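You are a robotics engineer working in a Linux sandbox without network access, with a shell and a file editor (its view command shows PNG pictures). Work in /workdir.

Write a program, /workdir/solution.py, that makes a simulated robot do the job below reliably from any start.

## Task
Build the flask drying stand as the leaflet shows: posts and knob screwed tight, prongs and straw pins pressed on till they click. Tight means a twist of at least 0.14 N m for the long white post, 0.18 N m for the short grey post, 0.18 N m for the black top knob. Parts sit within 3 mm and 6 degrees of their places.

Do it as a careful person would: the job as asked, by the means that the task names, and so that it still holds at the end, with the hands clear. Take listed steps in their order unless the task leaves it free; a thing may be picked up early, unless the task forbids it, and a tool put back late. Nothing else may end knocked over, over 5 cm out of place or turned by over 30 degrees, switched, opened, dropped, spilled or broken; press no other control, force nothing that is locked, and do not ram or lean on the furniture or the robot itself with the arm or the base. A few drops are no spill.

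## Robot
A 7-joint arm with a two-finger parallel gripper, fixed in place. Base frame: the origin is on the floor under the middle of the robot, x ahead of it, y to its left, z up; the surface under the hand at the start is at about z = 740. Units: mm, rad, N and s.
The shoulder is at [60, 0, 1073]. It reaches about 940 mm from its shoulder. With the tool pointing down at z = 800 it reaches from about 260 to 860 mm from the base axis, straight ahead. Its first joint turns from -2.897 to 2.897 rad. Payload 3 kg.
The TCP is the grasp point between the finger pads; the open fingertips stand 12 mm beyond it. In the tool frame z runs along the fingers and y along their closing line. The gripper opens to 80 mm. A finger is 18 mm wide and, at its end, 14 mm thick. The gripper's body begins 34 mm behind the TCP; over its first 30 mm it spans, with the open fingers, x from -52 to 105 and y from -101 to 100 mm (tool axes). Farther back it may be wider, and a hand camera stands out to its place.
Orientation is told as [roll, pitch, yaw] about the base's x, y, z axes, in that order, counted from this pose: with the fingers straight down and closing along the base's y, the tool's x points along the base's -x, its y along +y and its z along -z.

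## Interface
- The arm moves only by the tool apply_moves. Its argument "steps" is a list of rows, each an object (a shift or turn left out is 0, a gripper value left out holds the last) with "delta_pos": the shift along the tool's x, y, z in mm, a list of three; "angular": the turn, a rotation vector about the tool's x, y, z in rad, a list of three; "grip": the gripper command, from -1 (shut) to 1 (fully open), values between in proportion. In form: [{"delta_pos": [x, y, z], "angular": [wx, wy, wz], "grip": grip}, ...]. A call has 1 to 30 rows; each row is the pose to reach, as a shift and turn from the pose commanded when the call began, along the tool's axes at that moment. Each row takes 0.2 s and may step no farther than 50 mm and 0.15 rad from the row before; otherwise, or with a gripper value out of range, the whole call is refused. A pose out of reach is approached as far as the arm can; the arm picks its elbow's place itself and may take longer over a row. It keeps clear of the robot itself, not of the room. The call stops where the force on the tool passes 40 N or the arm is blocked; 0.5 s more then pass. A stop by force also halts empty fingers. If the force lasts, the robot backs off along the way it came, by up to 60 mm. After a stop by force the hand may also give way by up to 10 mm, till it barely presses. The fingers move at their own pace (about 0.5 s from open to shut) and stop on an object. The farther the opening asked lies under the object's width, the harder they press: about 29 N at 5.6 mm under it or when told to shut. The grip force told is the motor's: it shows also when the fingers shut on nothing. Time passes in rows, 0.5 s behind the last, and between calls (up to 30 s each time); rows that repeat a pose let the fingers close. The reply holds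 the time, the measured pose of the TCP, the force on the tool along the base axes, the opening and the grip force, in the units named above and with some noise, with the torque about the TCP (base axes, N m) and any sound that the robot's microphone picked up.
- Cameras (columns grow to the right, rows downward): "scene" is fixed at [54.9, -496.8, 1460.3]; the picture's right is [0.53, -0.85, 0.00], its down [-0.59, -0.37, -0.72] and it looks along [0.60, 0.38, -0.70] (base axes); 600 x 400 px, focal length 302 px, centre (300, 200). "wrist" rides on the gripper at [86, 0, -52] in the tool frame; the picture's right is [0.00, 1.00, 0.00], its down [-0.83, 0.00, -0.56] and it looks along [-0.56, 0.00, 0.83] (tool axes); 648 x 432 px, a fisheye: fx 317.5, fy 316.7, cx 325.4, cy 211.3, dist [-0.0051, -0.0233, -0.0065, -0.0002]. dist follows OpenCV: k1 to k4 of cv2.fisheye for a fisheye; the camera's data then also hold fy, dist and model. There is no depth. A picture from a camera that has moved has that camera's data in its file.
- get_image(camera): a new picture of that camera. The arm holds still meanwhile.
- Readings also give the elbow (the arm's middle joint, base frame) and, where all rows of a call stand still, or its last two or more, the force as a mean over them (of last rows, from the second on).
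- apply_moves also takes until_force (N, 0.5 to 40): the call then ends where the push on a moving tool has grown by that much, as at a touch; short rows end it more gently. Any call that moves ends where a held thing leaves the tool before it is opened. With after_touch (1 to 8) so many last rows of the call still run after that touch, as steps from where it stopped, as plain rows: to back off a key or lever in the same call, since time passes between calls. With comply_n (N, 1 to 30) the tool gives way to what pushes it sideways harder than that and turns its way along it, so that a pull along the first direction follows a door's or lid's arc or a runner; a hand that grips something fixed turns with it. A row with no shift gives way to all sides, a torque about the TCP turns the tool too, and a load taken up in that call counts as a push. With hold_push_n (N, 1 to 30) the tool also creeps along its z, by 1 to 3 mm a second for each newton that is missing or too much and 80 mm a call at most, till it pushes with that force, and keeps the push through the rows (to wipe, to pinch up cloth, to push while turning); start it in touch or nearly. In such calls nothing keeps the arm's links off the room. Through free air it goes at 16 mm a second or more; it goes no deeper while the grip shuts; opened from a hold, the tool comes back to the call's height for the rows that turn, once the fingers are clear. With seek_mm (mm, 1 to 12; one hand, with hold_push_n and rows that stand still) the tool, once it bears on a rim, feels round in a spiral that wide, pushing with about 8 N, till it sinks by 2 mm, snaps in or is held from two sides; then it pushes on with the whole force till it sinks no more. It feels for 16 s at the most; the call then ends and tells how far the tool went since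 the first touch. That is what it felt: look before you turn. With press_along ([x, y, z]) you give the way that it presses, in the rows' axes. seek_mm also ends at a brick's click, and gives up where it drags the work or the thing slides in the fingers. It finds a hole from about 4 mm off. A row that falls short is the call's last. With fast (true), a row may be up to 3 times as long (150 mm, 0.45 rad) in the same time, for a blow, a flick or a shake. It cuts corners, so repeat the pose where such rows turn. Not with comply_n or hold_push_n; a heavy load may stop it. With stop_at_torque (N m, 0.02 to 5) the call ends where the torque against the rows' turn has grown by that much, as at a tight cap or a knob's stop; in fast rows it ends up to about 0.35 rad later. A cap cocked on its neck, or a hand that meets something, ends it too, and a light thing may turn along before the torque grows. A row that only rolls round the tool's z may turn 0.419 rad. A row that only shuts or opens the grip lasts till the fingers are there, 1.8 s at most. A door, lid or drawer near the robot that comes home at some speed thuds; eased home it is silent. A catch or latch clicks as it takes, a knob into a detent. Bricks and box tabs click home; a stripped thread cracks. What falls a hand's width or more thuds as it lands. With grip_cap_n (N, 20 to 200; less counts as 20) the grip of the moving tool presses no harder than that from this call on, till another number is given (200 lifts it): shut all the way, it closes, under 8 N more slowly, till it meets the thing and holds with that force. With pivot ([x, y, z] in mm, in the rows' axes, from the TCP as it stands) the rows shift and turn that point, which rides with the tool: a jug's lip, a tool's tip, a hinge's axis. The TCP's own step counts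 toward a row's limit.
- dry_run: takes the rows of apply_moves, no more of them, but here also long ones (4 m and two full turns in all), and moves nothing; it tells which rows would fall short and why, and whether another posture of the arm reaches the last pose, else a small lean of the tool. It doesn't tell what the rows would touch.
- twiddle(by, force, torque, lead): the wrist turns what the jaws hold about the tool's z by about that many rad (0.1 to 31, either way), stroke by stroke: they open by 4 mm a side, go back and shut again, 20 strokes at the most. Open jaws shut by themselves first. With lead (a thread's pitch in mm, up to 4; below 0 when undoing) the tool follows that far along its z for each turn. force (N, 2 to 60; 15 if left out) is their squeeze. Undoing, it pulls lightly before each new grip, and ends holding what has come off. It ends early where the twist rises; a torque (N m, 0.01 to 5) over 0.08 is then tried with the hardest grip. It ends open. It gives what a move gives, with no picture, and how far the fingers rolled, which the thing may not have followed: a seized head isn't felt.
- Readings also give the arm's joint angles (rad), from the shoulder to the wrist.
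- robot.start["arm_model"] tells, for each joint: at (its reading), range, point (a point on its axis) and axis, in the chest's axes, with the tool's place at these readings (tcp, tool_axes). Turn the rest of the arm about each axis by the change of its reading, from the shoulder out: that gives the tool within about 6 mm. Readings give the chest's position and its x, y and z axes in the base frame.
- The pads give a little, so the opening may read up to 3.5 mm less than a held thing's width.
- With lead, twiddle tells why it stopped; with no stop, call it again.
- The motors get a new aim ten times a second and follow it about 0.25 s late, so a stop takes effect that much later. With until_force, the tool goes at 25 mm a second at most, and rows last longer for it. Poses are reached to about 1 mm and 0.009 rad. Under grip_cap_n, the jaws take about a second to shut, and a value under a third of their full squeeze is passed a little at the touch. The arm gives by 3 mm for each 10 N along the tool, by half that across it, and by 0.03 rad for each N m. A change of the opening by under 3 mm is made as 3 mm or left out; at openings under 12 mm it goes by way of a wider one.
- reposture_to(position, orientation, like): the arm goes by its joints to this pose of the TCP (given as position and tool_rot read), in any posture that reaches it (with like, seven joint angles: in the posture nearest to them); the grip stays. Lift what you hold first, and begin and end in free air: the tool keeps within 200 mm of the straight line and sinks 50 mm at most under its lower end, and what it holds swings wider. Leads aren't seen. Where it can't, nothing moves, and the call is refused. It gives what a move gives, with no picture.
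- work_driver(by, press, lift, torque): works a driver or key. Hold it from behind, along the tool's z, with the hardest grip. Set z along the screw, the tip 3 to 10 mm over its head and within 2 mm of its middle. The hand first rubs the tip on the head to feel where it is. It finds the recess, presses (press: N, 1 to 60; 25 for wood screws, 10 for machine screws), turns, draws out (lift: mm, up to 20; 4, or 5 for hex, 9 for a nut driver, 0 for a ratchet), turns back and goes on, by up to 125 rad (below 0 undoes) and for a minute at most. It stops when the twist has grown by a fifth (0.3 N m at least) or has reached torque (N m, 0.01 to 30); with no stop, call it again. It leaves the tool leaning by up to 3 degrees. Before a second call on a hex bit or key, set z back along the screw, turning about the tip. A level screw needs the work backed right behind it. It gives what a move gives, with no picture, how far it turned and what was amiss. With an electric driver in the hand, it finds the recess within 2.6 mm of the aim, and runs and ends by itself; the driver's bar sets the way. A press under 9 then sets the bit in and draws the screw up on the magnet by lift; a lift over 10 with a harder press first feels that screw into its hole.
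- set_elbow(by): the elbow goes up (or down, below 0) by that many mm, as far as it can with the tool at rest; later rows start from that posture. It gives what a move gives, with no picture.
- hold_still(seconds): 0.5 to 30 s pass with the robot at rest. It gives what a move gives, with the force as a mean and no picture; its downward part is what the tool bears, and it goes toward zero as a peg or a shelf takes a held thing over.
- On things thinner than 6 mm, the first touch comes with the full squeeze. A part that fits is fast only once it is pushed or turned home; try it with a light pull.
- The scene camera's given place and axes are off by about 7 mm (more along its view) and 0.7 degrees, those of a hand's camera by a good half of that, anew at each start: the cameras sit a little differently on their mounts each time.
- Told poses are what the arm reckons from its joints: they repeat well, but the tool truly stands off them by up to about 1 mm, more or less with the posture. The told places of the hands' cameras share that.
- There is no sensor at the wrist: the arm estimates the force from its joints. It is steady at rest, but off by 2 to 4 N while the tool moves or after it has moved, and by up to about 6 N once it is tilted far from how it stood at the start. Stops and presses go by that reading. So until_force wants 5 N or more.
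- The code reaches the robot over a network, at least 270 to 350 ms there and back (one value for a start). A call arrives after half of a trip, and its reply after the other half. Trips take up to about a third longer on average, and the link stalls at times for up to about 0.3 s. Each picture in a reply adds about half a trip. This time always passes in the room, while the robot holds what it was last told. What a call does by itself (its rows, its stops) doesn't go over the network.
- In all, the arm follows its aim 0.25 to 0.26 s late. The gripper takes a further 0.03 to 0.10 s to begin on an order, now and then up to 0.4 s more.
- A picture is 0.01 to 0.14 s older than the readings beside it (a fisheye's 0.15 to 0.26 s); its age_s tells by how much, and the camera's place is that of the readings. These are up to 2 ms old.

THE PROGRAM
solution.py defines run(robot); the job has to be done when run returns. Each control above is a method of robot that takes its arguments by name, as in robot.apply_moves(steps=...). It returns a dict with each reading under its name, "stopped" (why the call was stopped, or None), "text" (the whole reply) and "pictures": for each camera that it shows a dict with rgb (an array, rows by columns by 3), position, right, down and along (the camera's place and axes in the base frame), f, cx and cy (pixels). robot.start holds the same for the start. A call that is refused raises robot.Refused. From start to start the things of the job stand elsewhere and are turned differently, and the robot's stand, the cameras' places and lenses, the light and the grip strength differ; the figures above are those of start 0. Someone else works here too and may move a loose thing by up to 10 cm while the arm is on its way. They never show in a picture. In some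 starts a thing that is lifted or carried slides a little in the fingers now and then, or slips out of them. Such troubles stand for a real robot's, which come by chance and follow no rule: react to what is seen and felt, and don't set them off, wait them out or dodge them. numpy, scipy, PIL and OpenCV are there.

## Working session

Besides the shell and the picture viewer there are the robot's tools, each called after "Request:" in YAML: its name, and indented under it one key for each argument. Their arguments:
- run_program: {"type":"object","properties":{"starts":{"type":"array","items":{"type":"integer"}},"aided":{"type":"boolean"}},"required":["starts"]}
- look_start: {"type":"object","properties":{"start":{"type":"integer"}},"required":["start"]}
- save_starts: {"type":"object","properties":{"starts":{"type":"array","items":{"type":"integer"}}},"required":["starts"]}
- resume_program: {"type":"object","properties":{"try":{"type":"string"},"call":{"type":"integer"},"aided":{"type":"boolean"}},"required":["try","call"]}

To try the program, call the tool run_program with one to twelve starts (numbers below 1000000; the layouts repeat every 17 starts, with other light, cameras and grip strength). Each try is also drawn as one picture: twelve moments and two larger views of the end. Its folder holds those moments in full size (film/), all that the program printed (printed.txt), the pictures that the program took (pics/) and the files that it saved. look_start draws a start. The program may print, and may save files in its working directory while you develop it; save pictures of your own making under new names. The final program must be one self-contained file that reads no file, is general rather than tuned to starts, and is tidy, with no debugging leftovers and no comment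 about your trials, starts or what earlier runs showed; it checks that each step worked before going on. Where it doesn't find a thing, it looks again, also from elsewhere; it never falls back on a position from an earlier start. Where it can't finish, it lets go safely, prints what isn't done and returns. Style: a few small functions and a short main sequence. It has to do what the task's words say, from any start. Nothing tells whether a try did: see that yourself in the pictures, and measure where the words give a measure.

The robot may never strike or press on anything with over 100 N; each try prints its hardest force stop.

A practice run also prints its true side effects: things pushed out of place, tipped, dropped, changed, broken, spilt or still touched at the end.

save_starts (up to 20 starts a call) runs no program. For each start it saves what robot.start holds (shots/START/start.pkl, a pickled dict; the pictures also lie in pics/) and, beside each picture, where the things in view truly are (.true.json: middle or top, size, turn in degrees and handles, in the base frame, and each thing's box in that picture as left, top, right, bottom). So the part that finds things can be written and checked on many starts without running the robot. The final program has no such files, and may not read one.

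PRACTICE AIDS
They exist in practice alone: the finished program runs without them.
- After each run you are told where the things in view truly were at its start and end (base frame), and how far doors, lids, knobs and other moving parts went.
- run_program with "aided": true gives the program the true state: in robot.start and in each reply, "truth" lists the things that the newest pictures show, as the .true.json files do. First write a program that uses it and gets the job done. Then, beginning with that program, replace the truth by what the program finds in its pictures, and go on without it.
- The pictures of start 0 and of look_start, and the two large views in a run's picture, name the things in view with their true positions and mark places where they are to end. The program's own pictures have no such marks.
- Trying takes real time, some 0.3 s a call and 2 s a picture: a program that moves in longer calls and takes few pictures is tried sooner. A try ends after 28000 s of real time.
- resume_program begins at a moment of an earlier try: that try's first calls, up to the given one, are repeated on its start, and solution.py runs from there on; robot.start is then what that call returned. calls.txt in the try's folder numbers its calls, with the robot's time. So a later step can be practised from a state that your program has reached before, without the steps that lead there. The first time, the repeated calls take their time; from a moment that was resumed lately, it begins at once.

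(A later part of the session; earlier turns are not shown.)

View /workdir/runs/029_start39/film.png

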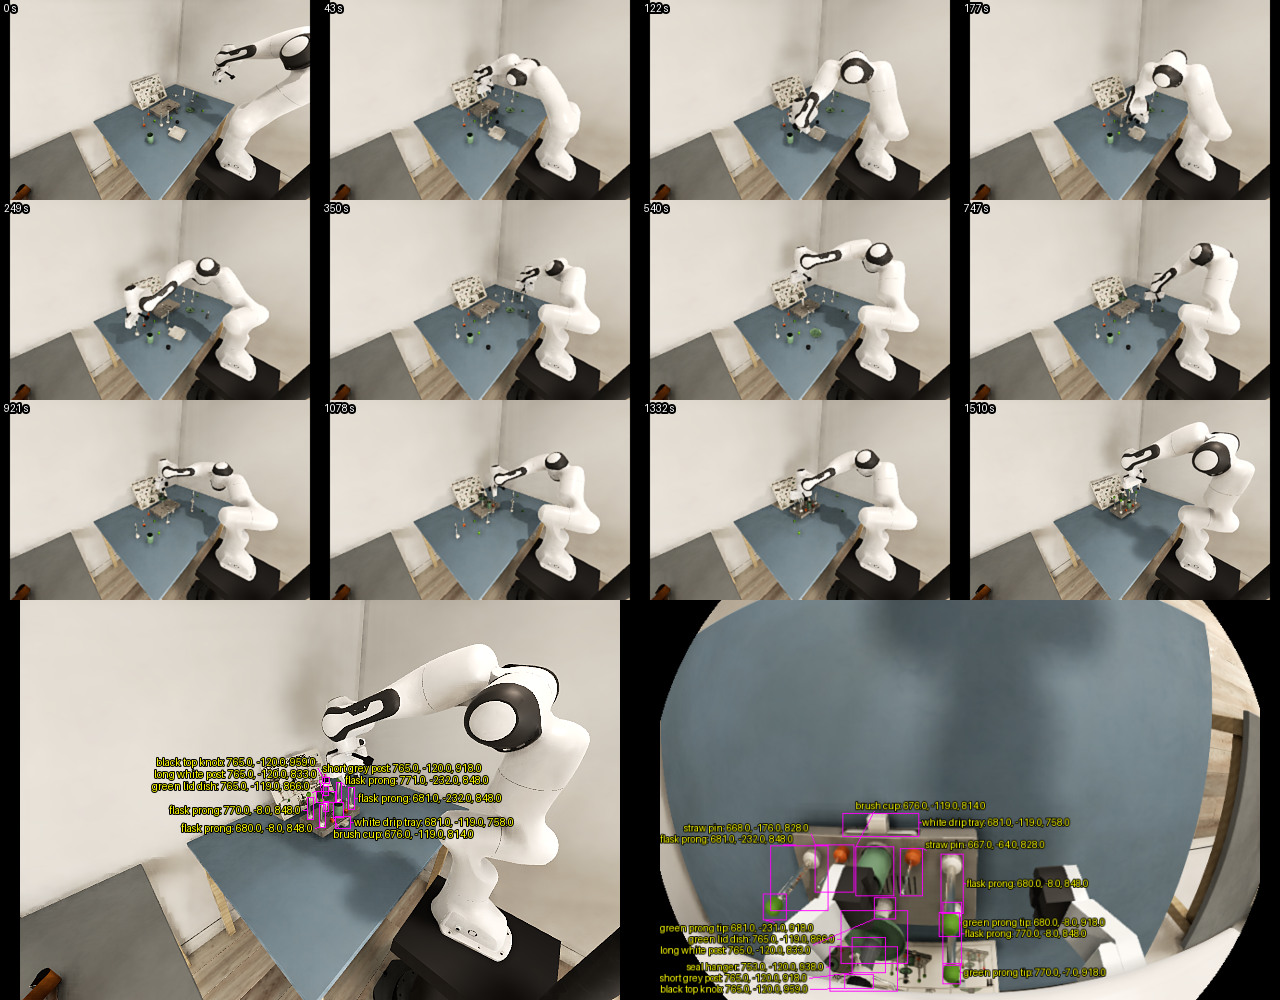

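```bash
cd /workdir; ls; wc -l src/*.py; cat src/c_reach.py
```

```text
__pycache__
arm0.py
arm1.py
build.sh
lib0.py
pics
runs
shots
solution.py
src
start0
tmp
  194 src/a_shapes.py
  308 src/b_vision.py
  193 src/c_reach.py
  112 src/d_arm.py
  103 src/e_bench.py
  330 src/f_steps.py
   69 src/z_dev.py
 1309 total


# ---------------------------------------------------------------- reach and room

REACH = 716.0          # from the shoulder to the wrist
TIGHT, ROOMY = 6.0, 16.0
UPWARD = np.array([[0, 0, z, 0, 0] for z in (0, 15, 30, 60, 90, 120)], float)


def unit(vectors):
    return vectors / np.linalg.norm(vectors, axis=-1, keepdims=True)


def azimuth(points):
    return np.arctan2(points[..., 1] - SHOULDER[1], points[..., 0] - SHOULDER[0])


def limbs(poses):
    """Where the elbow and the wrist are, the wrist's hinge axis and its bend, for each pose."""
    along = (frames(poses) @ FINGERS_DOWN)[:, :3, 2]
    flange = poses[:, :3] - 207 * along - SHOULDER
    hinge = unit(np.cross(along, flange))
    wrist = flange - 88 * np.cross(hinge, along)
    span = np.minimum(np.linalg.norm(wrist, axis=1), 719)[:, None]
    ahead = unit(wrist)
    up = unit([0, 0, 1] - ahead * ahead[:, 2:])
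    part = (span ** 2 + 326.6 ** 2 - 392.8 ** 2) / (2 * span)
    elbow = part * ahead + np.sqrt(np.maximum(326.6 ** 2 - part ** 2, 0)) * up
    forearm = unit(unit(wrist - elbow) - 0.21 * up)
    bend = np.arctan2((np.cross(along, forearm) * hinge).sum(1), (along * forearm).sum(1))
    return elbow + SHOULDER, wrist + SHOULDER, hinge, bend


def attainable(poses, spare):
    """Which poses the arm can take well, with some reach to spare."""
    _, wrist, hinge, bend = limbs(poses)
    span, roll = np.linalg.norm(wrist - SHOULDER, axis=1), azimuth(wrist) - poses[:, 3]
    inward, sideways = np.sin(poses[:, 4]) * [np.cos(roll), np.sin(roll)]
    unflipped = np.cross(hinge, unit(wrist - SHOULDER))[:, 2] > 0.5
    return ((span > 260) & (span < REACH - spare) & (roll > -3.35) & (roll < 1.7) & (inward > -0.83) & (np.abs(sideways) < 0.5)
            & unflipped & (bend < 2) & (bend > np.where(np.abs(sideways) < 0.15, -0.35, 0.25)))


def within_reach(poses):
    """The poses, each drawn toward the robot as far as is needed."""
    poses = np.array(poses, float)
    for _ in range(3):
        wrist = limbs(poses)[1] - SHOULDER
        poses[:, :2] -= np.maximum(np.linalg.norm(wrist, axis=1) - REACH, 0)[:, None] * unit(wrist[:, :2])
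    return poses


def between(start, end, stride):
    """Poses on the straight way to the end, at most stride apart; a stride of 42 also turns 0.13 rad."""
    count = max(np.linalg.norm(end[:3] - start[:3]), 323 * np.linalg.norm(end[3:] - start[3:])) / stride
    return np.linspace(start, end, int(count) + 2)[1:]


@lru_cache
def hand_skin(opening):
    return np.vstack([skin(HOUSING, 9), skin(fingers(opening), 5)])


class Room:
    """Tells how much air there is between the arm and some things on the table."""

    def __init__(self, things):
        points = np.vstack([apply(thing.frame, thing.kind.skin) for thing in things])
        self.tree, self.top = cKDTree(points, balanced_tree=False), points[:, 2].max()

    def distances(self, points, limit):
        found = np.full(points.shape[:-1], float(limit))
        near = points[..., 2] < self.top + limit
        found[near] = np.minimum(self.tree.query(points[near], distance_upper_bound=limit)[0], limit)
        return found

    def gaps(self, poses, load):
        """The least gap at each pose, for the forearm and for the points of load in the tool's frame."""
        elbow, wrist, hinge, _ = limbs(poses)
        balls = np.stack([wrist + share * (elbow - wrist) + side * hinge
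                          for share, side in product((0, 0.15, 0.3, 0.45, 0.7, 1), (-45, 0, 45))], 1)
        points = apply(frames(poses) @ FINGERS_DOWN, load)
        gaps = np.minimum(self.distances(points, 25).min(1), self.distances(balls, 90).min(1) - 65)
        return np.where(points[..., 2].min(1) > TABLE + 1, gaps, 0)

    def gaps_along(self, poses, way, load):
        swept = within_reach((poses[:, None] + way).reshape(-1, 5))
        return self.gaps(swept, load).reshape(len(poses), -1).min(1)

    def ranked(self, poses, way, opening, spare=1):
        """The poses that the arm can take and leave along the way, as (gap, pose) with the best first."""
        poses = poses[attainable(poses, spare) & attainable(poses + way[1], spare)] if len(poses) else poses
        if not len(poses):
            return []
        gaps = self.gaps_along(poses, way, hand_skin(opening))
        order = np.argsort(1.5 * np.abs(poses[:, 3] - azimuth(poses)) - gaps)
        return [(gaps[k], poses[k]) for k in order if gaps[k] >= TIGHT]

    def route(self, start, end, load):
        """Up, across and down, as low as it can be done with air to spare."""
        for height in np.arange(max(start[2], end[2], TABLE + 60), 1250, 25):
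            first, last = (np.r_[pose[:2], height, pose[3:]] for pose in (start, end))
            across = within_reach(np.vstack([first, between(first, last, 20)]))
            lowest = apply(frames(across) @ FINGERS_DOWN, load)[..., 2].min()
            if lowest > TABLE + 20 and self.gaps(across, load).min() >= ROOMY:
                return first, last
        raise Trouble("no free way for the arm")


# ---------------------------------------------------------------- choosing how to take and place a part

STYLES = [(sign * pitch, 0) for pitch in (0, 0.08, 0.16, 0.3, 0.45, 0.6, 0.78, 0.95) for sign in (1, -1)][1:] + [(0.78, 6), (0.95, 7)]
YAWS = np.radians(np.arange(-100, 200, 10))


def opening_for(kind):
    return kind.width + 18


def grips(thing, style, yaws):
    """Tool poses that take the thing in a style: a pitch, and how far short of it the tool stays."""
    pitch, short = style
    point = apply(thing.frame, thing.kind.grip)
    depth = max(12 * np.cos(pitch) + 9 * abs(np.sin(pitch)), 12)
    if point[2] < TABLE + 25:
        point[2] = max(point[2] - 12, TABLE + 2) + depth
    return np.array([[*point + short * np.array([np.cos(yaw), np.sin(yaw), 0]), yaw, pitch] for yaw in yaws])


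def holding(hold, point, yaws):
    """Tool poses that stand a held thing upright on a point; hold is its frame in the tool's."""
    poses = grid([0], [0], [0], yaws, [np.arctan2(hold[0, 2], -hold[2, 2])])
    lowest = TABLE + 5 - apply(tool_frame(poses[0]), np.vstack(HOUSING))[:, 2].min()
    poses[:, :3] = point - apply(frames(poses) @ FINGERS_DOWN, hold[None, :3, 3])[:, 0]
    poses[:, 2] = np.maximum(poses[:, 2], lowest)
    return poses


def yaws_for(hold, goal, period):
    """The tool's yaws that give a held thing the goal's heading."""
    if not period:
        return azimuth(goal[:3, 3]) + YAWS
    level = tool_frame(holding(hold, np.zeros(3), [0])[0]) @ hold
    return wrap(heading(goal) - heading(level), period) + period * np.arange(-2, 3)


@dataclass
class Move:
    thing: Thing
    style: tuple
    pick: np.ndarray
    place: np.ndarray
    way: np.ndarray
    gap: float

    def passes(self, place):
        """Whether the hand or the forearm comes over this place on the table."""
        _, wrist, _, _ = limbs(np.array([self.pick, self.place]))
        return np.linalg.norm(np.vstack([wrist[:, :2], self.pick[:2], self.place[:2]]) - place[:2, 3], axis=1).min() < 160

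    def hindered_by(self, other):
        room, hand = Room([other]), hand_skin(opening_for(self.thing.kind))
        return min(room.gaps_along(self.pick[None], UPWARD, hand), room.gaps_along(self.place[None], self.way, hand)) < 12


def placings(held, goals, room, period=0, way=UPWARD):
    """The best (gap, pose) for standing a held thing on the first of the goals that has room, in a list; or an empty list."""
    poses = (holding(held.frame, goal[:3, 3], yaws_for(held.frame, goal, period)) for goal in goals)
    found = (room.ranked(choices, way, opening_for(held.kind), spare=9) for choices in poses)
    return next(filter(None, found), [])[:1]


def plan_stand_up(thing, room, goals, goal_room):
    """Takes a fallen part with the hand leaning toward its top, to stand it up with the hand leaning the other way."""
    style, part = (-0.5, 0), thing.as_part()
    picks = grips(thing, style, heading(thing.frame) + 2 * np.pi * np.arange(-1, 2))
    for pick_gap, pick in room.ranked(picks, UPWARD, opening_for(part.kind)):
        for gap, place in placings(Thing(part.kind, np.linalg.inv(tool_frame(pick)) @ part.frame), goals, goal_room):
            return Move(thing, style, pick, place, UPWARD, min(pick_gap, gap))


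def plan_move(thing, room, goals, goal_room, period, way, styles):
    """The straightest grip, and the first of the goals, that leave the arm enough room; or None."""
    kind, moves = thing.kind, []
    yaws = heading(thing.frame) + np.pi * np.arange(-2, 3) if kind is TRAY or kind.upright else azimuth(thing.at) + YAWS
    for style in styles:
        for pick_gap, pick in room.ranked(grips(thing, style, yaws), UPWARD, opening_for(kind))[:None if period else 1]:
            held = Thing(kind, np.linalg.inv(tool_frame(pick)) @ thing.frame)
            for gap, place in placings(held, goals, goal_room, period, way):
                moves.append(Move(thing, style, pick, place, way, min(pick_gap, gap)))
        if any(move.gap >= 9 for move in moves):
            break
    return max(moves, key=lambda move: move.gap - 5 * abs(move.style[0]) - 0.7 * abs(move.place[3]), default=None)
```

```bash
cd /workdir; cat src/d_arm.py; cat src/z_dev.py; cat build.sh
```

```text
# ---------------------------------------------------------------- the arm

GIVE = 0.45            # how far the arm's aim sinks for each newton that it pushes


class Arm:
    """The robot, moved by tool poses, with its latest readings and what it holds."""

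    def __init__(self, robot):
        self.robot = robot
        self.opening = 80.0
        self.mount = np.zeros(6)
        self.offset = np.zeros(3)       # what the told positions have too much
        self.held = None        # a Thing, with its frame in the tool's
        self.clicked = False
        self.note(robot.start, np.eye(4))

    def note(self, reply, aim):
        """Takes in the readings. Rows count from the aim, unless the tool has clearly ended elsewhere."""
        self.reply = reply
        position, (roll, pitch, yaw) = reply["position"] - self.offset, reply["tool_rot"]
        self.tool = frame(*position, yaw, pitch, roll) @ FINGERS_DOWN
        off = np.abs(self.tool - aim) > [0.012, 0.012, 0.012, 0.9]
        off[:3, :3] = off[:3, :3].any()
        self.aim, self.on_aim = np.where(off, self.tool, aim), not off.any()
        near = azimuth(self.tool[:3, 3]) - reply["joint angles"][6]
        self.pose = np.r_[position, near + wrap(yaw - near), pitch]
        self.clicked |= "heard: snap" in reply["text"]

    def rows(self, rows, **limits):
        """Runs rows of (shift, turn) in the tool's axes; tells why they stopped, if they did."""
        grip = self.opening / 40 - 1
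        steps = [{"delta_pos": list(map(float, row[:3])), "angular": list(map(float, row[3:])), "grip": grip} for row in rows]
        last = frame(*rows[-1][:3])
        last[:3, :3] = Rotation.from_rotvec(rows[-1][3:]).as_matrix()
        self.note(self.robot.apply_moves(steps=steps, **limits), self.aim @ last)
        if self.held and self.reply["grip_width"] < 1.2:
            kind, self.held = self.held.kind, None
            raise Trouble(f"the {kind.name} slipped out of the fingers")
        return self.reply["stopped"]

    def follow(self, poses, **limits):
        for first in range(0, len(poses), 22):
            moves = np.linalg.inv(self.aim) @ frames(poses[first:first + 22]) @ FINGERS_DOWN
            stopped = self.rows(np.c_[moves[:, :3, 3], Rotation.from_matrix(moves[:, :3, :3]).as_rotvec()], **limits)
            if stopped:
                return stopped

    def move(self, *corners, stride=42):
        """Goes through free air from corner to corner."""
        ends = np.vstack([self.pose, *corners])
        legs = [np.vstack([between(a, b, stride), b]) for a, b in zip(ends, ends[1:])]
        poses = within_reach(np.vstack(legs))
        for _ in range(2):
            if self.follow(poses):
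                raise Trouble("the arm met something on its way")
            if np.abs((self.pose - poses[-1]) / [8, 8, 8, 0.08, 0.08]).max() < 1:
                return
            poses = between(self.pose, poses[-1], stride)
        raise Trouble("the arm does not reach that far")

    def settle(self, pose):
        """Goes exactly to a pose close by."""
        for _ in range(3):
            self.move(pose, stride=12)
            if self.on_aim:
                break

    def travel(self, pose, room):
        load = hand_skin(max(self.opening, self.reply["grip_width"]) // 4 * 4 + 4)
        if self.held:
            load = np.vstack([load, apply(self.held.frame, self.held.kind.skin)])
        self.move(*room.route(self.pose, pose, load), pose)
        if abs(self.reply["joint angles"][2]) > 0.6 and not self.held:
            self.note(self.robot.set_elbow(by=100), self.aim)

    def advance(self, pose, force=10, stride=1.6):
        """Goes gently toward the pose, till it is there or a touch stops it twice at one place."""
        for _ in range(8):
            before = self.pose
            if not self.follow(between(before, pose, stride), until_force=force) or np.abs(self.pose - before).max() < 1.5:
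                break

    def jaws(self, opening):
        self.opening = opening
        self.rows(np.zeros((1, 6)))

    def grips(self, kind):
        return abs(self.reply["grip_width"] - (kind.width - 1.1)) < 2

    def release(self):
        kind, self.held = self.held.kind, None
        self.jaws(opening_for(kind))

    def press(self, force):
        """Pushes straight down and eases off again; tells how low the tool came."""
        up = self.tool[2, :3]
        self.rows(np.zeros((4, 6)), hold_push_n=force, press_along=list(map(float, -up)))
        lowest = self.pose[2]
        self.rows([np.r_[GIVE * force * up, 0, 0, 0]])
        return lowest

    def roll(self, by, lead=0.0, **limits):
        """Turns about the tool's own axis, following a thread of this lead."""
        turns = np.linspace(0, by, int(abs(by) / 0.4) + 2)[1:]
        return self.rows(np.outer(turns, [0, 0, lead / (2 * np.pi), 0, 0, 1]), **limits)

    def look(self):
        picture = self.robot.get_image(camera="wrist")["pictures"]["wrist"]
        return View(dict(picture, position=picture["position"] - self.offset), self.tool, self.reply["grip_width"], self.mount)


# DEV ONLY
import time as _time, traceback as _tb
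_log = open("log.txt", "w"); _state = {"n": 0, "pics": 0}
np.set_printoptions(precision=2, suppress=True, linewidth=200)
def LOG(*a):
    print(f"[{_state['n']:4d} p{_state['pics']:3d} t{_state.get('t', 0):6.1f}]", *a, file=_log); _log.flush()
LAST = [None]
class _Spy:
    def __init__(self, robot): self._r = robot; self.start = robot.start; self.Refused = robot.Refused
    def __getattr__(self, name):
        f = getattr(self._r, name)
        def call(**k):
            r = f(**k); LAST[0] = r; _state['n'] += 1; _state['t'] = r.get('time', _state.get('t', 0))
            if name == 'get_image': _state['pics'] += 1; LOG('    pic')
            else:
                heard = r['text'][r['text'].find('heard'):].split('\n')[0] if 'heard' in r['text'] else ''
                LOG('    ', name[:5], len(k.get('steps', [])), {a: b for a, b in k.items() if a not in ('steps', 'press_along')} or '', np.array(r['position']), np.array(r['tool_rot']), 'F', np.array(r['force']).round(0), 'Tz', r['wrist_torque'][2], 'w', r['grip_width'], 'j', np.array(r['joint angles'])[[2, 4, 5, 6]], r['stopped'] or '', heard)
            return r
        return call
def _wrap(name, show):
    f = globals()[name]
    def g(*a, **k):
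        LOG('>', name, show(*a, **k))
        try: r = f(*a, **k)
        except Trouble as e: LOG('!', name, e); raise
        if name in ('see_held', 'line_up', 'fetch'): LOG('<', name, r, a[0].held.frame[:3, 3] if a[0].held else '')
        if name == 'take_stock':
            LOG('< base', a[1].base.at, heading(a[1].base.frame), 'leaflet', a[1].leaflet.at, 'mount', a[0].mount, a[0].offset)
            for t in a[1].loose: LOG('<  ', t.kind.name, 'LYING' * bool(t.kind.upright), t.at, round(heading(t.frame), 2))
        if name == 'carry_out': a[0].look()
        if name == 'line_up': LOG('< base', a[1].base.at, round(heading(a[1].base.frame), 4))
        return r
    globals()[name] = g
_wrap('carry_out', lambda arm, b, s: (STEPS.index(s), s.kind.name))
_wrap('pick_up', lambda arm, b, m: (m.thing.kind.name, m.thing.at, m.style, m.pick, m.place, round(m.gap)))
for _n in ('set_aside', 'see_held', 'line_up', 'engage', 'recover', 'take_stock', 'fetch', 'stand_up'):
    _wrap(_n, lambda *a, **k: '')
import pickle as _pk
_B = []; _snaps = []
_binit = Bench.__init__
def _bi(self): _binit(self); _B.append(self)
Bench.__init__ = _bi
_look = Arm.look
def _lk(self):
    import sys
    v = _look(self); b = _B[0]; fr = sys._getframe(1)
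    dump = lambda ts: [(t.kind.name + '_' * bool(t.kind.upright), t.frame.copy()) for t in ts if t]
    tgt = fr.f_locals.get('thing')
    _snaps.append(dict(pic=_state['pics'], by=fr.f_code.co_name, tool=self.tool.copy(), w=self.reply['grip_width'], mount=self.mount.copy(), offset=self.offset.copy(), held=dump([self.held]),
                       fixed=dump(b.fixed() if b.leaflet else []), loose=dump(b.loose), target=b.loose.index(tgt) if tgt in b.loose else None, done=len(b.done)))
    _pk.dump(_snaps, open('snaps.pkl', 'wb'))
    return v
Arm.look = _lk
_confirm = Bench.confirm
def _cf(self, view, target=None):
    try: _confirm(self, view, target)
    except Trouble as e:
        LOG('! confirm', e)
        if not LENIENT: raise
    if target: LOG('< target', target.at, round(heading(target.frame), 3))
Bench.confirm = _cf
LENIENT = False
_run = run
def run(robot):
    try: _run(_Spy(robot))
    except Exception: LOG(_tb.format_exc()); print('CRASH')
    LOG('cpu', _time.process_time())
#!/bin/bash
cd /workdir; if [ "$1" = final ]; then cat src/[a-y]_*.py > solution.py; else cat src/[a-z]_*.py > solution.py; fi; python -m py_compile solution.py && wc -l solution.py
```

```bash
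cd /workdir; cat src/f_steps.py
```

```text
# ---------------------------------------------------------------- moving parts about

def raised(pose, by):
    return pose + [0, 0, by, 0, 0]


def pick_up(arm, bench, move):
    thing, pick = move.thing, move.pick
    arm.jaws(opening_for(thing.kind))
    arm.travel(raised(pick, 120), Room(bench.without()))
    for lift in (120, 45):
        if lift < 120:
            arm.move(raised(pick, lift), stride=20)
        before = heading(thing.frame)
        bench.confirm(arm.look(), thing)
        pick = grips(thing, move.style, [pick[3] + wrap(heading(thing.frame) - before)])[0]
    arm.move(raised(pick, 12), stride=12)
    arm.settle(pick)
    arm.jaws(0)
    hold = np.linalg.inv(arm.tool) @ thing.frame
    hold[1, 3] -= apply(hold, thing.kind.grip)[1]
    if not arm.grips(thing.kind):
        raise Trouble(f"the fingers did not get the {thing.kind.name}")
    bench.loose.remove(thing)
    arm.held = Thing(thing.kind, hold)
    arm.move(raised(pick, 15), stride=8)


def see_held(arm, view):
    """Corrects where the held part sits in the fingers; tells whether it sits well enough to be fitted."""
    view.look_past([])
    kind, taken, about = arm.held.kind, arm.tool @ arm.held.frame, frame(*arm.pose[:4])
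    steady, slid = Thing(kind, taken), Thing(kind, frame(z=-8) @ taken)
    if kind.period:
        search(steady, [view], on_table(kind, 3), about, any_edge)
        refine(steady, [view], on_table(kind, 1.5), about)
    else:
        refine(steady, [view], (0, 1.5, 1.5, 0, 0, 0), view.sight(steady.at))
    search(slid, [view], (2, 1, 9, 0, 0, 0), about, any_edge)
    refine(slid, [view], (1.5, 1, 3, 0.03 * bool(kind.period), 0.02, 0), about)
    seen = slid if quality(slid, [view], any_edge) > max(quality(steady, [view], any_edge) + 0.08, 0.65) else steady
    arm.held.frame = np.linalg.inv(arm.tool) @ seen.frame
    sunk = np.linalg.norm(seen.at - taken[:3, 3])
    return arm.grips(kind) and quality(seen, [view], any_edge) > 0.5 and sunk < (2.5 if kind is TRAY else 7)


def set_aside(arm, bench, place):
    """Stands the held part on the table."""
    arm.travel(raised(place, 30), Room(bench.without()))
    spot = apply(tool_frame(place), arm.held.at)
    see_held(arm, arm.look())
    place = holding(arm.held.frame, [*spot[:2], TABLE], [place[3]])[0]
    arm.move(raised(place, 15), stride=12)
    arm.advance(raised(place, -1))
    standing = arm.tool @ arm.held.frame
    bench.loose.append(Thing(arm.held.kind, frame(*standing[:2, 3], TABLE, heading(standing))))
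    arm.release()
    arm.move(raised(arm.pose, np.vstack(bench.loose[-1].pieces())[:, 2].max() + 25 - arm.pose[2]), stride=12)


def make_way(arm, bench, things, plan, waiting=()):
    """A move that plan finds for one of the things, after parking whatever hinders it; or None."""
    for _ in range(6 if len(waiting) < 3 else 0):
        move = next(filter(None, (plan(thing, Room(bench.without(thing))) for thing in things)), None)
        if move:
            return move
        move = next(filter(None, (plan(thing, Room(bench.fixed())) for thing in things)), None)
        hindering = [other for other in bench.loose if move and other is not move.thing and move.hindered_by(other)]
        if not hindering:
            return None
        park(arm, bench, hindering[0], (*waiting, move))
        things = [thing for thing in things if thing in bench.loose]


def park(arm, bench, thing, waiting=()):
    """Moves a part to a free place, out of the way of the moves that are waiting."""
    def plan(part, room):
        places = [place for place in bench.free_places(part) if not any(move.passes(place) for move in waiting)]
        period = part.kind.period if part.kind.upright else 0
        return plan_move(part, room, places, Room(bench.without(part)), period, UPWARD, STYLES)

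    move = make_way(arm, bench, [thing], plan, waiting)
    if not move:
        raise Trouble(f"the {thing.kind.name} cannot be reached")
    pick_up(arm, bench, move)
    set_aside(arm, bench, move.place)


def stand_up(arm, bench):
    """Stands up the parts that have fallen over; one that lies awkwardly for that is first laid down afresh."""
    def plan(part, room):
        return plan_stand_up(part, room, bench.free_places(part, part.kind.upright.kind), Room(bench.without(part)))

    for _ in range(12):
        if not bench.lying():
            return
        move = make_way(arm, bench, bench.lying(), plan)
        if not move:
            park(arm, bench, bench.lying()[0])
            continue
        arm.travel(raised(move.pick, 100), Room(bench.without()))
        if move.thing.kind is FALLEN[CUP] and not shows_mouth(move.thing.as_part(), arm.look()):
            move.thing.frame = move.thing.frame @ frame(yaw=np.pi)
            continue
        pick_up(arm, bench, move)
        arm.held = arm.held.as_part()
        set_aside(arm, bench, move.place)
    raise Trouble("a fallen part cannot be stood up")


def clear_the_way(arm, bench):
    """Parks the parts that stand in the tray's way, or that the growing stand would shut in."""
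    for thing in list(bench.loose):
        if thing.kind is TRAY or thing not in bench.loose:
            continue
        turn = max(k for k, step in enumerate(STEPS) if step.kind is thing.kind)
        later = Room([bench.base, bench.leaflet] + bench.fitted(STEPS[:turn]))
        picks = (later.ranked(grips(thing, style, azimuth(thing.at) + YAWS), UPWARD, opening_for(thing.kind)) for style in STYLES)
        if bench.in_lane(apply(thing.frame, thing.kind.skin)).any() or not any(gap > 10 for found in picks for gap, _ in found):
            park(arm, bench, thing)


def fetch(arm, bench, step):
    """Picks up a part for the step in a grip that suits its seat; returns the tool's yaw at the seat."""
    def plan(part, room):
        return plan_move(part, room, [goal], room, step.kind.period, step.way(bench.base), styles)

    goal = bench.base.frame @ step.seat
    styles = [style for style in STYLES if abs(style[0]) <= step.lean and not style[1]]
    for _ in range(4):
        parts = sorted((thing for thing in bench.loose if thing.kind is step.kind), key=lambda t: np.linalg.norm(t.at - goal[:3, 3]))
        if not parts:
            raise Trouble(f"no {step.kind.name} is to be seen")
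        move = make_way(arm, bench, parts, plan)
        if move:
            pick_up(arm, bench, move)
            return move.place[3]
        park(arm, bench, next(thing for thing in bench.loose if thing.kind is step.kind))
    raise Trouble(f"no grip on the {step.kind.name} suits its seat")


def seated(arm, bench, step, yaw):
    """The tool's pose, near this yaw, with the held part on its seat."""
    goal = bench.base.frame @ step.seat
    if step.kind.period:
        yaw = min(yaws_for(arm.held.frame, goal, step.kind.period), key=lambda other: abs(other - yaw))
    return holding(arm.held.frame, goal[:3, 3], [yaw])[0]


def line_up(arm, bench, step, yaw):
    """Brings the held part just before its seat by sight; returns the tool's pose with the part seated."""
    entry = seated(arm, bench, step, yaw) + step.entry(bench.base)
    arm.travel(raised(entry, max(25, TABLE + 150 - entry[2])), Room(bench.without()))
    for close in (False, True):
        if close:
            arm.move(seated(arm, bench, step, yaw) + step.entry(bench.base), stride=14)
        view = arm.look()
        if not see_held(arm, view):
            raise Trouble(f"the {step.kind.name} slid in the fingers")
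        view.look_past(bench.loose + bench.fitted(bench.done) + [Thing(step.kind, arm.tool @ arm.held.frame)])
        if step.kind is not TRAY and not locate(bench.base, [view], 7):
            raise Trouble("the base is not where it was")
    seat = seated(arm, bench, step, yaw)
    arm.settle(seat + step.entry(bench.base))
    return seat


# ---------------------------------------------------------------- fitting

LEAD = 1.25            # of the threads


def engage(arm, step, seat, coax=0):
    """Lowers the part over its stud; where it lands on the rim, tries again a little to each side."""
    for k in range(18):
        aim = seat + np.sqrt(k) * np.array([np.cos(2.4 * k), np.sin(2.4 * k), 0, 0, 0])
        if k:
            arm.move(np.r_[arm.pose[:2], seat[2] + step.guide + 3, seat[3:]], stride=4)
            arm.settle(raised(aim, step.guide + 3))
        arm.advance(raised(aim, -1.5))
        if (arm.press(coax) if coax else arm.pose[2]) - seat[2] < step.guide - 3.5:
            return
    raise Trouble(f"the {step.kind.name} does not go on")


def slide_in(arm, step, seat):
    entry = arm.pose
    arm.advance(seat + 0.03 * (seat - entry), force=7, stride=4)
    if np.linalg.norm(arm.pose[:2] - seat[:2]) > 5:
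        arm.move(entry, stride=10)
        raise Trouble("the tray does not go into its slot")


def put_on(arm, step, seat):
    engage(arm, step, seat)
    if arm.pose[2] - seat[2] > 1.5 and arm.press(10) - seat[2] > 3.5:
        raise Trouble(f"the {step.kind.name} sticks on its way down")


def push_on(arm, step, seat):
    engage(arm, step, seat, coax=16)
    if arm.press(24) - seat[2] > 3:
        raise Trouble(f"the {step.kind.name} does not go home")


def click_on(arm, step, seat):
    arm.clicked = False
    engage(arm, step, seat)
    for force in (16, 22, 28, 32):
        if not arm.clicked:
            arm.press(force)
    if not arm.clicked:
        raise Trouble(f"the {step.kind.name} does not click")


def screw_on(arm, step, seat):
    """Turns the part home stroke by stroke, till the thread is used up and stroke after stroke ends on a firm twist."""
    engage(arm, step, seat, coax=6)
    axis, height, turns, firm = (arm.tool @ arm.held.frame)[:2, 3], arm.pose[2], 0, 0
    arm.release()
    arm.settle(np.r_[axis, height, arm.pose[3], 0])
    for _ in range(24):
        arm.roll(-3.2 - arm.reply["joint angles"][6])
        arm.settle(np.r_[axis, max(height - LEAD * turns, seat[2]), arm.pose[3], 0])
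        arm.jaws(0)
        if not arm.grips(step.kind):
            raise Trouble(f"the {step.kind.name} came off its thread")
        before = arm.pose[3]
        firm = firm + 1 if arm.roll(1.6 if firm else 4.7, lead=LEAD, stop_at_torque=0.25) else 0
        turns += (before - arm.pose[3]) / (2 * np.pi)
        tight = firm >= (2 if turns > step.turns + 0.2 else 6)
        if tight:
            arm.roll(0.7)
        arm.jaws(opening_for(step.kind))
        if tight:
            return
    raise Trouble(f"the {step.kind.name} does not get tight")


@dataclass(eq=False)
class Step:
    kind: Kind
    seat: np.ndarray      # in the base's frame
    fit: object
    guide: float          # how far before its seat the part meets its stud or slot
    lean: float           # the most that the tool may lean while fitting it
    turns: float = 0      # of its thread

    def entry(self, base):
        back = -base.frame[:3, 0] if self.fit is slide_in else np.array([0, 0, 1])
        return np.r_[(self.guide + 4) * back, 0, 0]

    def way(self, base):
        return np.vstack([np.outer((0.1, 0.5), self.entry(base)), self.entry(base) + UPWARD])


PRONGS = [(45, -112), (45, 112), (-45, -112), (-45, 112)]
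STEPS = [Step(TRAY, frame(-29, 0, 10), slide_in, 114, 0.3),
         Step(LONG_POST, frame(40, 0, 38), screw_on, 12, 0, turns=3),
         Step(DISH, frame(40, 0, 116), put_on, 32, 0.45),
         Step(GREY_POST, frame(40, 0, 136), screw_on, 12, 0, turns=3),
         Step(HANGER, frame(40, 0, 188, 0.03), put_on, 32, 0.45),
         Step(KNOB, frame(40, 0, 208), screw_on, 12, 0, turns=6),
         Step(CUP, frame(-50, 0, 38), put_on, 12, 0.6),
         *[Step(PIN, frame(-58, v, 38), click_on, 13, 0.45) for v in (-56, 56)],
         *[Step(PRONG, frame(u, v, 38), click_on, 13.5, 0.6) for u, v in PRONGS],
         *[Step(TIP, frame(u, v, 166), push_on, 11, 0.6) for u, v in PRONGS]]


def carry_out(arm, bench, step):
    if step.kind is TRAY:
        clear_the_way(arm, bench)
    yaw = fetch(arm, bench, step)
    step.fit(arm, step, line_up(arm, bench, step, yaw))
    if arm.held:
        arm.release()
    bench.done.append(step)
    arm.move(raised(arm.pose, 55), stride=20)


def recover(arm, bench):
    """Frees the hand, standing a held part on the table, and lifts it clear."""
    if not arm.held:
        arm.jaws(max(arm.opening, min(arm.reply["grip_width"] + 18, 80)))
    arm.move(raised(arm.pose, 55), stride=20)
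    if arm.held:
        goals = bench.free_places(Thing(arm.held.kind, arm.tool @ arm.held.frame))
        places = placings(arm.held, goals, Room(bench.without()))
        if not places:
            raise Trouble(f"there is no room to put the {arm.held.kind.name} down")
        set_aside(arm, bench, places[0][1])


def build(arm, bench):
    """Carries out the steps in order; after any trouble it frees the hand and looks afresh."""
    find_base(arm, bench)
    setbacks = 0
    while len(bench.done) < len(STEPS) and setbacks < 5:
        try:
            if setbacks or not bench.table:
                recover(arm, bench)
                take_stock(arm, bench)
                stand_up(arm, bench)
            carry_out(arm, bench, STEPS[len(bench.done)])
            setbacks = 0
        except Trouble as trouble:
            print(f"Setback: {trouble}.")
            setbacks += 1


def withdraw(arm, bench):
    for _ in range(3):
        try:
            recover(arm, bench)
            return arm.move(np.r_[arm.pose[:2], 1060, arm.pose[3:]], OVERVIEW[1])
        except Trouble as trouble:
            print(f"Setback: {trouble}.")


def run(robot):
    arm, bench = Arm(robot), Bench()
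    try:
        build(arm, bench)
    except (Trouble, robot.Refused) as trouble:
        print(f"Stopped: {trouble}.")
    withdraw(arm, bench)
    left = [step.kind.name for step in STEPS if step not in bench.done]
    print(f"Not done: {', '.join(left)}." if left else "The stand is built.")
```

```bash
cd /workdir; cat src/e_bench.py; ls runs | tail -30; cat tmp/lg tmp/before tmp/mkres
```

```text
# ---------------------------------------------------------------- what is on the table

OVERVIEW = np.array([(500, 330, 1080, 0, 0.3), (520, 0, 1080, 0, 0.3), (500, -330, 1080, 0, 0.3),
                     (660, -330, 1080, 0, 0), (680, 0, 1080, 0, 0), (660, 330, 1080, 0, 0)])
ELSEWHERE = [(0, 0, 0, 0, 0), (50, 130, -20, 0.6, 0), (50, -130, -20, -0.6, 0)]
OVER_BASE = np.array([(-70, 0, 230, 0, -0.2), (0, 0, 230, 1.4, 0.15), (0, 0, 230, -1.4, 0.15), (0, 0, 185, 0, 0.3)])


class Bench:
    """The base, the leaflet, the loose parts and the steps that are done."""

    def __init__(self):
        self.base = self.leaflet = self.table = None
        self.loose, self.done = [], []

    def fitted(self, steps):
        return [Thing(step.kind, self.base.frame @ step.seat) for step in steps]

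    def fixed(self):
        return [self.base, self.leaflet] + self.fitted(self.done)

    def without(self, thing=None):
        return [other for other in self.fixed() + self.loose if other is not thing]

    def lying(self):
        return [thing for thing in self.loose if thing.kind.upright]

    def in_lane(self, points):
        """Which points lie where the tray slides in."""
        u, v, _ = apply(np.linalg.inv(self.base.frame), points).T
        return (u > -240) & (u < -85) & (np.abs(v) < 72)

    def free_places(self, thing, kind=None):
        """Frames on the table where the thing could wait, as it is or as another kind, the handiest first."""
        i, j = np.nonzero(self.table.inland[::8, ::8] > 140)
        points = np.c_[self.table.xs[8 * i], self.table.ys[8 * j], np.full(len(i), TABLE)]
        others = np.vstack([apply(other.frame, other.kind.skin) for other in self.without(thing)])
        air = cKDTree(others[:, :2]).query(points[:, :2])[0] - np.linalg.norm((kind or thing.kind).skin[:, :2], axis=1).max()
        u, v, _ = apply(np.linalg.inv(self.base.frame), points).T
        radius, way = np.linalg.norm((points - SHOULDER)[:, :2], axis=1), np.linalg.norm(points - thing.at, axis=1)
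        cost = 0.3 * way + 2 * np.maximum(75 - air, 0) + 4 * np.maximum(radius - 730, 0) + 2 * np.maximum(380 - radius, 0)
        usable = (air > 25) & (way > 40) & (points[:, 0] > 330) & (np.abs(v) > np.where(u < -200, 150, 240))
        return [frame(*points[k], azimuth(points[k]) + 2.2) for k in np.argsort(cost) if usable[k]]

    def confirm(self, view, target=None):
        """Checks that the loose parts near the camera are where they were, and sharpens the target's place."""
        for thing in sorted(self.loose, key=lambda thing: thing is not target):
            if np.linalg.norm(apply(view.inverse, thing.at)) > 420 and thing is not target:
                continue
            view.look_past(self.without(thing))
            hidden = len(view.outline(thing)[0]) < (10 if thing is target else 30)
            if not hidden and not locate(thing if thing is target else Thing(thing.kind, thing.frame), [view], 7):
                raise Trouble(f"the {thing.kind.name} is not where it was")


def look_from(arm, poses):
    views = []
    for pose in poses:
        arm.move(pose)
        views.append(arm.look())
    return views


def find_base(arm, bench):
    """Finds the base and the leaflet, how the camera sits and how high the table is."""
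    arm.jaws(80)
    views = []
    for shift in ELSEWHERE:
        views += look_from(arm, OVERVIEW + shift)
        guesses = [Thing(BASE, frame(*spot, TABLE)) for spot in TableMap(views, 38).spots(BASE)[:3]]
        bench.base = guesses and best_guess(guesses, views, 60)
        if guesses and quality(bench.base, views) > 0.3:
            break
    else:
        raise Trouble("the base is nowhere to be seen")
    arm.mount = calibrate(bench.base, views + look_from(arm, OVER_BASE + [*bench.base.at, 0, 0]))
    for view in views:
        view.look_past([bench.base])
    bench.leaflet = best_guess([Thing(LEAFLET, bench.base.frame @ frame(145, v)) for v in (-60, 0, 60)], views, 50)
    arm.offset[2] = bench.base.at[2] - TABLE
    arm.note(arm.reply, frame(*-arm.offset) @ arm.aim)
    bench.base.at[2] = bench.leaflet.at[2] = TABLE


def take_stock(arm, bench):
    """Finds every part that is not yet fitted, from more places as long as one is missing."""
    wanted = [step.kind for step in STEPS if step not in bench.done]
    views = []
    arm.move(np.r_[arm.pose[:2], max(arm.pose[2], 1060), arm.pose[3:]])
    arm.jaws(80)
    for shift in ELSEWHERE:
        views += look_from(arm, OVERVIEW + shift)
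        for view in views:
            view.look_past(bench.fitted(bench.done))
        locate(bench.base, views, 20)
        for view in views:
            view.look_past(bench.fixed())
        may_lie, bench.table = bool(bench.table), TableMap(views, 10)
        bench.loose = find_parts(bench.table, views, bench.fixed(), wanted, may_lie)
        if len(bench.loose) == len(wanted):
            break
023_start3
023_start9
024_start0
024_start14
024_start9
025_start18
025_start19
025_start20
025_start21
025_start23
025_start24
025_start25
025_start26
025_start27
025_start28
026_start19
027_start20
028_start9
029_start29
029_start30
029_start31
029_start32
029_start33
029_start35
029_start36
029_start37
029_start38
029_start39
029_start41
029_start51
#!/bin/bash
# lg run_start pattern after [occurrence]
f=/workdir/runs/$1/log.txt; n=$(grep -n -- "$2" $f | sed -n "${4:-1}p" | cut -d: -f1); sed -n "$n,$((n+$3))p" $f | sed -E 's/ +/ /g; s/array//g; s/stopped in row ([0-9]+): the force on the tool changed.*as the tool got/TOUCH\1/; s/stopped in row ([0-9]+): the torque grew.*measured one/TORQUE\1/' | cut -c1-${W:-190}
#!/bin/bash
# before run_start pattern count [occurrence]
f=/workdir/runs/$1/log.txt; n=$(grep -n -- "$2" $f | sed -n "${4:-1}p" | cut -d: -f1); sed -n "$((n-$3)),$((n+1))p" $f | sed -E 's/ +/ /g; s/array//g; s/stopped in row ([0-9]+): the force on the tool changed.*as the tool got/TOUCH\1/; s/stopped in row ([0-9]+): the torque grew.*measured one/TORQUE\1/' | cut -c1-${W:-190}
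#!/usr/bin/env python
# mkres run pic [done] : solution.py that goes on from the state of that snapshot
import sys,pickle,glob,numpy as np
S=[s for s in pickle.load(open(f'/workdir/runs/{sys.argv[1]}/snaps.pkl','rb')) if s['pic']<=int(sys.argv[2])][-1]
done=int(sys.argv[3]) if len(sys.argv)>3 else S['done']
src=''.join(open(f).read() for f in sorted(glob.glob('/workdir/src/[a-z]_*.py')))
src+=f'''
def find_base(arm, bench):
    arm.mount, arm.offset = np.array({S['mount'].tolist()}), np.array({S['offset'].tolist()})
    arm.note(arm.reply, np.eye(4))
    bench.base, bench.leaflet = Thing(BASE, np.array({S['fixed'][0][1].tolist()})), Thing(LEAFLET, np.array({S['fixed'][1][1].tolist()}))
    bench.done = STEPS[:{done}]; bench.table = True
    try: recover(arm, bench); take_stock(arm, bench); stand_up(arm, bench)
    except Trouble as t: print('first', t)
'''
for f in sys.argv[4:]: src+=open(f).read()
open('/workdir/solution.py','w').write(src); print('done',done)
```

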